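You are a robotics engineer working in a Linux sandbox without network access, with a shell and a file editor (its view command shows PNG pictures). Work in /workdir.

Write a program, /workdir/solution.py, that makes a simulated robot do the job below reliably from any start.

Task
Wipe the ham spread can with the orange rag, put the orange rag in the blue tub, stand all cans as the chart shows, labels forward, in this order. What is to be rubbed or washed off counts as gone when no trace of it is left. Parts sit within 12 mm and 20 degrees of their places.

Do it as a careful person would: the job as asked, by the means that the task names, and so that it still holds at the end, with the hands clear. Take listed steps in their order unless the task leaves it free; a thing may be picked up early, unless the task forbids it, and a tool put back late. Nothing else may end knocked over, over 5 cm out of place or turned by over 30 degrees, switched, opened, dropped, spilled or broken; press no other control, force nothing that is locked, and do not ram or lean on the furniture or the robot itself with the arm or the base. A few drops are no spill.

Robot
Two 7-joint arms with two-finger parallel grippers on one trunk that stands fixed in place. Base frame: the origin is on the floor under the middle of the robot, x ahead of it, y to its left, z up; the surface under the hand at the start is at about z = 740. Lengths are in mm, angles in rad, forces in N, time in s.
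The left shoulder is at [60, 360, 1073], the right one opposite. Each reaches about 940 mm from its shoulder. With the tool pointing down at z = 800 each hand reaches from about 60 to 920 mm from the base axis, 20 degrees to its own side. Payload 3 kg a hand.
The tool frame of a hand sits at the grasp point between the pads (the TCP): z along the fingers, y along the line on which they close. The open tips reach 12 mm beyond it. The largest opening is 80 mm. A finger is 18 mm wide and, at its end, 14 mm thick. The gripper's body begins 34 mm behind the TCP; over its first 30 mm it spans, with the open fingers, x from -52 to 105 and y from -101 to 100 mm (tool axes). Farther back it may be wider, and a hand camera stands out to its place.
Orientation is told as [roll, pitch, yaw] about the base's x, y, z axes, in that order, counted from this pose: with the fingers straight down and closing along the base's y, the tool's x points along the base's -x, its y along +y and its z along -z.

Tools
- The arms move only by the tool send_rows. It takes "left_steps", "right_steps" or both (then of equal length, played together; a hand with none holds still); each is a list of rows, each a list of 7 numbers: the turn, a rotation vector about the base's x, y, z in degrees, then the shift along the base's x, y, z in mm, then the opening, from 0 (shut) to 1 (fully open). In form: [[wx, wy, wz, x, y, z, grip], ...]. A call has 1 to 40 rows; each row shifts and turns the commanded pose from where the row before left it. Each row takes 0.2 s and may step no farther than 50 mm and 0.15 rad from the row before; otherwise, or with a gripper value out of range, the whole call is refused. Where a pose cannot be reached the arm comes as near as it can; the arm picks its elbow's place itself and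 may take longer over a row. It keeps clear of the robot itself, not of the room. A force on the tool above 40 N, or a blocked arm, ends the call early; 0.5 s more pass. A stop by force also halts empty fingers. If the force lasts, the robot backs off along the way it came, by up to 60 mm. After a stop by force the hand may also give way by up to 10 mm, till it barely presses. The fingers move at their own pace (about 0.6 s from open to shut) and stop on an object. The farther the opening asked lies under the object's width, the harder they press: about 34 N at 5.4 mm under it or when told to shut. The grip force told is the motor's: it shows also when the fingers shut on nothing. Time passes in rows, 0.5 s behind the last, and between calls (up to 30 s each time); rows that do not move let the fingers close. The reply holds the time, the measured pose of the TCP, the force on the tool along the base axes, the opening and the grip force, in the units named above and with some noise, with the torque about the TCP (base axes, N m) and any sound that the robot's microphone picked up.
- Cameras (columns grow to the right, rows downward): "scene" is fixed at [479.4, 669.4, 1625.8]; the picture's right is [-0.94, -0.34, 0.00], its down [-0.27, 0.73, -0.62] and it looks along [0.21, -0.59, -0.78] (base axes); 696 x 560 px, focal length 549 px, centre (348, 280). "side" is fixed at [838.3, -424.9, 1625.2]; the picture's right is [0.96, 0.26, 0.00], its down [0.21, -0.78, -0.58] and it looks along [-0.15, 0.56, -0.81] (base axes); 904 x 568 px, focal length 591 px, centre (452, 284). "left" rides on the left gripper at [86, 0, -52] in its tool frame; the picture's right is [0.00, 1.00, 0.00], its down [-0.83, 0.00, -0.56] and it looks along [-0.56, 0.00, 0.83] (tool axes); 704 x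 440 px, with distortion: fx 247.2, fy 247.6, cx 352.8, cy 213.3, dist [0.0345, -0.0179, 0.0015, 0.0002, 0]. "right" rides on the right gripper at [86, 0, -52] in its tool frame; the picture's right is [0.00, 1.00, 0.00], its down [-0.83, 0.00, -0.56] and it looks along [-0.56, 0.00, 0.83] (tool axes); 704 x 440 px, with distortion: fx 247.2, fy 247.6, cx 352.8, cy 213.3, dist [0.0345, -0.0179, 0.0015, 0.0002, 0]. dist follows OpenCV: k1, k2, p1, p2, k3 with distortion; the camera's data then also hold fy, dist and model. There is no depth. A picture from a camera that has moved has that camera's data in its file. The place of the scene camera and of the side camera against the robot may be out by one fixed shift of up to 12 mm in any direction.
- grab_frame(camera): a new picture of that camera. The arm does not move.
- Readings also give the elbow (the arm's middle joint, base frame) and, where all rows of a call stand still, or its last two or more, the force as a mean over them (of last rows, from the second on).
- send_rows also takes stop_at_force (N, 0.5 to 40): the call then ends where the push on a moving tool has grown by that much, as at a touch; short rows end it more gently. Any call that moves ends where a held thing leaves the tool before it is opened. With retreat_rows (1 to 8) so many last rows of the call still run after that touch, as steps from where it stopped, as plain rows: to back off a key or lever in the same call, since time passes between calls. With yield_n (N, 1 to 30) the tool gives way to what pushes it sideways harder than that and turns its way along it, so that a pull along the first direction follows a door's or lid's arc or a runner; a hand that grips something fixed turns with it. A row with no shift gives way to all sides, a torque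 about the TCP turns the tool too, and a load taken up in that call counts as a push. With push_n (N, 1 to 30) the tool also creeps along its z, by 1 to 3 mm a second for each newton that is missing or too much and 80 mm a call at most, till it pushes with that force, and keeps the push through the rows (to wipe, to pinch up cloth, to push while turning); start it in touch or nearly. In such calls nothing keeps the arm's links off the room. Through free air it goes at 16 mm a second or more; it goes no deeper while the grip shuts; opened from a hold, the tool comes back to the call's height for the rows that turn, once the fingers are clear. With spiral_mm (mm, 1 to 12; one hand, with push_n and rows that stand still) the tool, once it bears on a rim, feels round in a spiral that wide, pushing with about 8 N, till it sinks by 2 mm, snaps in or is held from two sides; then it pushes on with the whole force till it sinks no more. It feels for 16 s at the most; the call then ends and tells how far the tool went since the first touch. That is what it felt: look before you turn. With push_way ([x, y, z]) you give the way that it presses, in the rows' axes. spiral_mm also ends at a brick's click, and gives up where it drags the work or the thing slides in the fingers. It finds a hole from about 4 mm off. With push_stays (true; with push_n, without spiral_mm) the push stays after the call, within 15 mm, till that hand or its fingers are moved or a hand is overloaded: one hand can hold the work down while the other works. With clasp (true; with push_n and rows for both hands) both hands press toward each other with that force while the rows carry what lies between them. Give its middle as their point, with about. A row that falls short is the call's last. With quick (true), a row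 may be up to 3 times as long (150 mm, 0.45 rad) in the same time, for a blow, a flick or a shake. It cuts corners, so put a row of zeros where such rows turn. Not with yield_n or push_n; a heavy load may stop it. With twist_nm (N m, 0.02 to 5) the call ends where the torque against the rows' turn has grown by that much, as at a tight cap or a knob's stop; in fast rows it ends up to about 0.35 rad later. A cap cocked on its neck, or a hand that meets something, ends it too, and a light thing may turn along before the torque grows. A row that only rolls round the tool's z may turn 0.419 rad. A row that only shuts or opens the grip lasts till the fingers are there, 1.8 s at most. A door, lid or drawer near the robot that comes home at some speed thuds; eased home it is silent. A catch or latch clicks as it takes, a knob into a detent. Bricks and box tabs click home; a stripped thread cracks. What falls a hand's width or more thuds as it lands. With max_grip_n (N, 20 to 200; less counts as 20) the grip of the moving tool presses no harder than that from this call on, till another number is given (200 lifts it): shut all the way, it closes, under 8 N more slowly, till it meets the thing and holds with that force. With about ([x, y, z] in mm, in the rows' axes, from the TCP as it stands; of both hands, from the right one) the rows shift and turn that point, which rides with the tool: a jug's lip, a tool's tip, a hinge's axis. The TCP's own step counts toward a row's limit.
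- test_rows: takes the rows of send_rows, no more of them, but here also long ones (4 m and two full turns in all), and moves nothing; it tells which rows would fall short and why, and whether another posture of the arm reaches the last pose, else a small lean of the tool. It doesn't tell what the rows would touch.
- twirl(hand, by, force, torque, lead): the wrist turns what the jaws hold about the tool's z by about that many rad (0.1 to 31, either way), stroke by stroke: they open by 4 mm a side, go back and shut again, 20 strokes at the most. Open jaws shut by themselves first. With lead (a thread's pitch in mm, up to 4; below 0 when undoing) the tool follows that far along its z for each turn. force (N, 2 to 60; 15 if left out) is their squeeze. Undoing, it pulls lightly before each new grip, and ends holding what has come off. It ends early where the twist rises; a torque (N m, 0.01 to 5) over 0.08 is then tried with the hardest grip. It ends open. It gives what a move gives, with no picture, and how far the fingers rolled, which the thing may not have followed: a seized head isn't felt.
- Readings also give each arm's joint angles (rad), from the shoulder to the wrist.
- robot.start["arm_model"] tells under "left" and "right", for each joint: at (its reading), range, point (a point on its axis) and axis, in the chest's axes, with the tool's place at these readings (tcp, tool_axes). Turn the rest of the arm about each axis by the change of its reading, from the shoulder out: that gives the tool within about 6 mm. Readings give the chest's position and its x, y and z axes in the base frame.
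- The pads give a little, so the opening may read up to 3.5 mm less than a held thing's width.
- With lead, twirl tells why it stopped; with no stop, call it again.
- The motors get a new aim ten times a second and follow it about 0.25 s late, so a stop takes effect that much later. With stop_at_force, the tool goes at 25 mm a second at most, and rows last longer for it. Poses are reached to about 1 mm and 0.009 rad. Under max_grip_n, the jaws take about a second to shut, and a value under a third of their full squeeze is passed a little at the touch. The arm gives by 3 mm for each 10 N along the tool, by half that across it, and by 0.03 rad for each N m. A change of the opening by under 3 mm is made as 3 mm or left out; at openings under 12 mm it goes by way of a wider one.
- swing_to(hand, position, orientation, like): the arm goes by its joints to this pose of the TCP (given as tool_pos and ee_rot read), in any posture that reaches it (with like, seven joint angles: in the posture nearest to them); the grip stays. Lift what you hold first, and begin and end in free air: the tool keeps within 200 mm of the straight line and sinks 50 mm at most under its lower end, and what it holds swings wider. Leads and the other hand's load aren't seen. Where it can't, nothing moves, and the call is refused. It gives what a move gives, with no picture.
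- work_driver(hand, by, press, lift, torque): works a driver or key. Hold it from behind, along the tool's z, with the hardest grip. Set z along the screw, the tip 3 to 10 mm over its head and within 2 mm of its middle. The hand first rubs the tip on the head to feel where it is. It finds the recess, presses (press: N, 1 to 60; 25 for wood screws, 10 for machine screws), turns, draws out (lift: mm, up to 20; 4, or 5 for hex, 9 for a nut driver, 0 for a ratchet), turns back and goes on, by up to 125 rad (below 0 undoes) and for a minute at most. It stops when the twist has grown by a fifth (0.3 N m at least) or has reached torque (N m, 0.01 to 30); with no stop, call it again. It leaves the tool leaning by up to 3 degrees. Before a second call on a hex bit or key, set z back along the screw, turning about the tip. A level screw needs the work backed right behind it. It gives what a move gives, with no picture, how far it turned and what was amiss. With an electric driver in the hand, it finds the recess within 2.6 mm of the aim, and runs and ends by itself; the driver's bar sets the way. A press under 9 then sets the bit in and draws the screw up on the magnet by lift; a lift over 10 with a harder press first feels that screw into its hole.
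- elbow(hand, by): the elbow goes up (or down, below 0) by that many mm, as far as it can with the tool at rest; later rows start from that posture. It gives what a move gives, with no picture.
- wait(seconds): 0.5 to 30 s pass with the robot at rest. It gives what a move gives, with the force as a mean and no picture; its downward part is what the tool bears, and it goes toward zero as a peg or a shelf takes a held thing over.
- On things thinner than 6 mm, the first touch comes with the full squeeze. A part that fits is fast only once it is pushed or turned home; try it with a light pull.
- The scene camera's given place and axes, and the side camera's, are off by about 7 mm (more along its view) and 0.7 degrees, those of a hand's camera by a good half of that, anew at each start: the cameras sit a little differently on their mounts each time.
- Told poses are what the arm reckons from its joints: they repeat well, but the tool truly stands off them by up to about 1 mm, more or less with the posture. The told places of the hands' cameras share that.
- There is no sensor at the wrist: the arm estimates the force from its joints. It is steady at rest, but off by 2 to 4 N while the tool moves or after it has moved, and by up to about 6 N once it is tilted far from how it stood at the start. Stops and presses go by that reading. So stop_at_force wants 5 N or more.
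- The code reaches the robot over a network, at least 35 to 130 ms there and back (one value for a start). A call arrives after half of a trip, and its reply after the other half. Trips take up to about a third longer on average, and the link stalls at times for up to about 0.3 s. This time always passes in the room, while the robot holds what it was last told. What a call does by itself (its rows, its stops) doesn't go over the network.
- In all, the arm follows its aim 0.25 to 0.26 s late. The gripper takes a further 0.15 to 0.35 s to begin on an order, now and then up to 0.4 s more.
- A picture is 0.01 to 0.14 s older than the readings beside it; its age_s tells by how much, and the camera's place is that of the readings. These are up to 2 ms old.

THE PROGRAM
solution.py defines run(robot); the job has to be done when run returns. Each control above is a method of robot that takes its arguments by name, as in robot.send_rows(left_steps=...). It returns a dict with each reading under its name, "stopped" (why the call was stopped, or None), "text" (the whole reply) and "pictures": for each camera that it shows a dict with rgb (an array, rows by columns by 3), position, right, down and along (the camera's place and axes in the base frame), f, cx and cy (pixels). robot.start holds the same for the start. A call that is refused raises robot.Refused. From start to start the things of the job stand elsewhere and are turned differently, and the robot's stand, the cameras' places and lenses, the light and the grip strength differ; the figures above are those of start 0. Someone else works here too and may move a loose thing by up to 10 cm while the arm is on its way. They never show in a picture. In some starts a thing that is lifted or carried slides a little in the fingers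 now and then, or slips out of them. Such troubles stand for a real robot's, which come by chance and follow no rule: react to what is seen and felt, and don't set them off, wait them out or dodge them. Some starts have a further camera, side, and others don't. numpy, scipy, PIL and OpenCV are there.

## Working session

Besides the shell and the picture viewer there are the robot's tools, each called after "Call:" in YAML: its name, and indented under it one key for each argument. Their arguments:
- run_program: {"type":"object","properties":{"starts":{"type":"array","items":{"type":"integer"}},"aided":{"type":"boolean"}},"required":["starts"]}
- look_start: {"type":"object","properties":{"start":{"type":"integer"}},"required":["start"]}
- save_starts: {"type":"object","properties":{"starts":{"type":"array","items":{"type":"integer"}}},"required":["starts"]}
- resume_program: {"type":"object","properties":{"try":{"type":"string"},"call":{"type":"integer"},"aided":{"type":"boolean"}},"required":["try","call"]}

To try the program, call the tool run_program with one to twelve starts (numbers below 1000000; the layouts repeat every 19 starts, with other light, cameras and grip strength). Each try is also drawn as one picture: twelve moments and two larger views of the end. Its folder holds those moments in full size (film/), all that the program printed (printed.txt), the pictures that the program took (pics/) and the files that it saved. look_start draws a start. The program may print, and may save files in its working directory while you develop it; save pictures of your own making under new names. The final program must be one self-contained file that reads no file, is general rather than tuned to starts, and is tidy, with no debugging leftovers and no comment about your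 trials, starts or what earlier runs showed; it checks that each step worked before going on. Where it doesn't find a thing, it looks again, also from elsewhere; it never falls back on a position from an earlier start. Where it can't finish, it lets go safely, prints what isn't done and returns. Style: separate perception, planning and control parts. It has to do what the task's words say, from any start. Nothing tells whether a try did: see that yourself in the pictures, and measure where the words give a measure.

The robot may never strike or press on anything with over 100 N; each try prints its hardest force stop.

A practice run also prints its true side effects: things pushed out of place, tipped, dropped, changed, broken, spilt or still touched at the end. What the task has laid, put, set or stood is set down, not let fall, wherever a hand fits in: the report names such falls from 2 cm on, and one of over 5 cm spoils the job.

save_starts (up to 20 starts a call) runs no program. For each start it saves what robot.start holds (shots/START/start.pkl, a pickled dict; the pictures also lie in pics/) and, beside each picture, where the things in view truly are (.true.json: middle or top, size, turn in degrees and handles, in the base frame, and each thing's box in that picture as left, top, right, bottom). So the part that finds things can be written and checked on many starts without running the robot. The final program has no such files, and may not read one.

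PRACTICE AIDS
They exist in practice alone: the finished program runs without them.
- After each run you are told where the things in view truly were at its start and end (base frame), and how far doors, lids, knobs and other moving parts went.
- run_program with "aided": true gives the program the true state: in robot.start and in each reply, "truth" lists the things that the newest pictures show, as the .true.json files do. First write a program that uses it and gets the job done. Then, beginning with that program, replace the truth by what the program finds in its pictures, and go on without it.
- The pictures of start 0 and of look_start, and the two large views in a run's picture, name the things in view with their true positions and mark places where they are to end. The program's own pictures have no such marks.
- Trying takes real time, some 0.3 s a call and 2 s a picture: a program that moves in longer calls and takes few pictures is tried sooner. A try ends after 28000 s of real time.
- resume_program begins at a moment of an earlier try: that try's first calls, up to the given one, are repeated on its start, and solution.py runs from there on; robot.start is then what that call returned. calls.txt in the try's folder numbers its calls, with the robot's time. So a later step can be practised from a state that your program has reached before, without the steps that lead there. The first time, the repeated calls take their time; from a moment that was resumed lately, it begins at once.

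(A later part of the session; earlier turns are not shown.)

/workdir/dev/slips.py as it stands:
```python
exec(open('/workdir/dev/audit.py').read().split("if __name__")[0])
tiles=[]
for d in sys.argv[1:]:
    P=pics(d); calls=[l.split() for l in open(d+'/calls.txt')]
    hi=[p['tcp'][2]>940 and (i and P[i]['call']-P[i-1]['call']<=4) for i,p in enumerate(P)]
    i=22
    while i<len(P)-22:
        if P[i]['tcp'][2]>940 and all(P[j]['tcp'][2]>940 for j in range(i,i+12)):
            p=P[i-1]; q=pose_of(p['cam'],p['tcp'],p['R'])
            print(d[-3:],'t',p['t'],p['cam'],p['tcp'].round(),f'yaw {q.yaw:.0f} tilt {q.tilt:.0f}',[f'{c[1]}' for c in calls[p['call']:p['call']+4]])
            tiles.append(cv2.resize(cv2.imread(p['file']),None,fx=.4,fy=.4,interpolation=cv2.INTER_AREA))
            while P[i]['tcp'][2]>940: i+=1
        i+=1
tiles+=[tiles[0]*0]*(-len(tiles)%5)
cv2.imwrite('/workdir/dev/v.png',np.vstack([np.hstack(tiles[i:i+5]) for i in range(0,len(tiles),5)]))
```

View /workdir/dev/v.png

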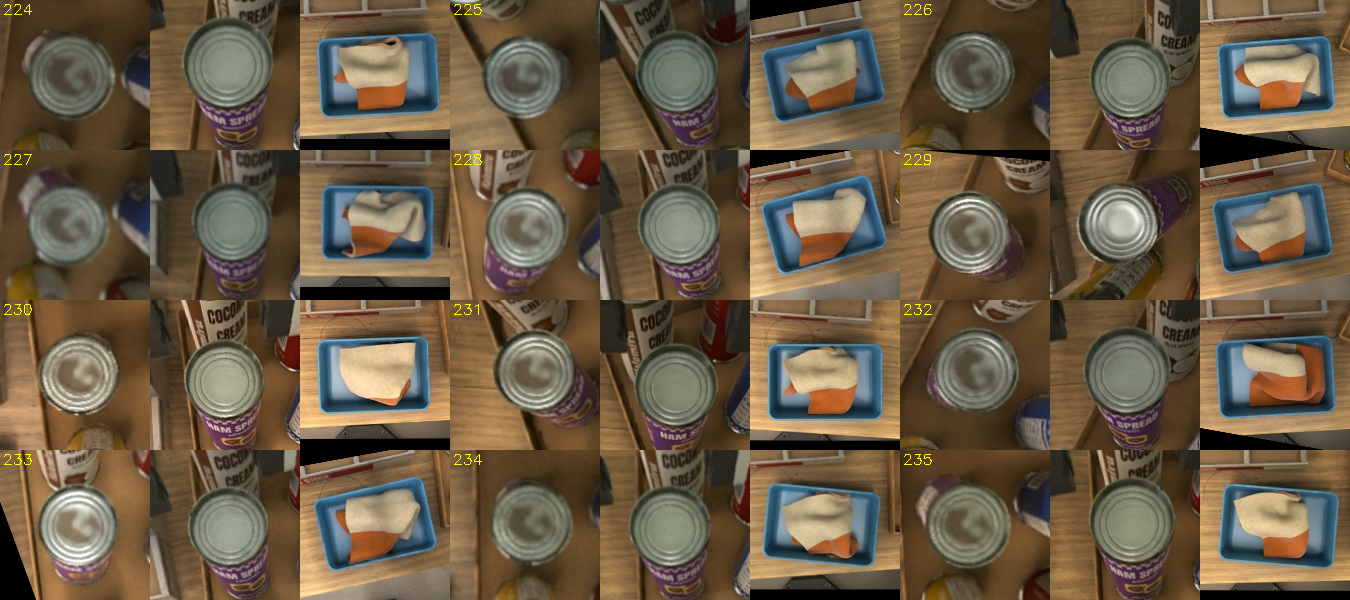

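```bash
cd /workdir && export OMP_NUM_THREADS=1 && sed -i 's/while P\[i\]\[.tcp.\]\[2\]>940/while i<len(P) and P[i]["tcp"][2]>940/' dev/slips.py && python3 dev/slips.py runs/017_start{228,229,233,235} | cut -c1-70; cmp solution.py runs/017_start235/solution.py && cmp solution.py runs/016_start212/solution.py && echo "same file as in all 24 tries"; grep -nE "open\(|pickle|truth|imread|np\.load|imwrite|sleep|\.wait\(" solution.py | grep -vE "^[0-9]+:[A-Za-z0-9+/=]+$"; grep -n "print(" solution.py; cat runs/01[67]_*/printed.txt | sed -E 's/row [0-9]+ \([a-z]+ hand\)//' | sort | uniq -c | cut -c1-120; grep -l "left the tool" runs/01[67]_*/printed.txt | wc -l
```

```text
228 t 362.7 left [660. 464. 813.] yaw 0 tilt 0 ['364.6', '365.4', '366
228 t 544.9 left [ 666. -124.  813.] yaw -90 tilt 0 ['546.5', '547.8',
229 t 190.4 left [638. 465. 813.] yaw -55 tilt 0 ['191.9', '193.2', '1
233 t 311.4 left [578. 223. 809.] yaw -25 tilt 0 ['314.2', '315.0', '3
233 t 582.3 left [651. -80. 812.] yaw -95 tilt -0 ['583.9', '584.7', '
233 t 820.5 left [853.  81. 936.] yaw -35 tilt 22 ['823.8', '823.9', '
233 t 994.0 left [449. 104. 893.] yaw -80 tilt 20 ['1027.6', '1027.6',
235 t 174.7 right [ 633. -347.  812.] yaw 40 tilt 0 ['176.6', '177.4',
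same file as in all 24 tries
2457:            print("Mishap:", trouble)
2480:            print("Not done:", part)
     16 Mishap: stopped in : the held thing left the tool; the commanded pose is now the measured one
      1 Not done: standing the tomato paste can on step 1, place 2
12
```

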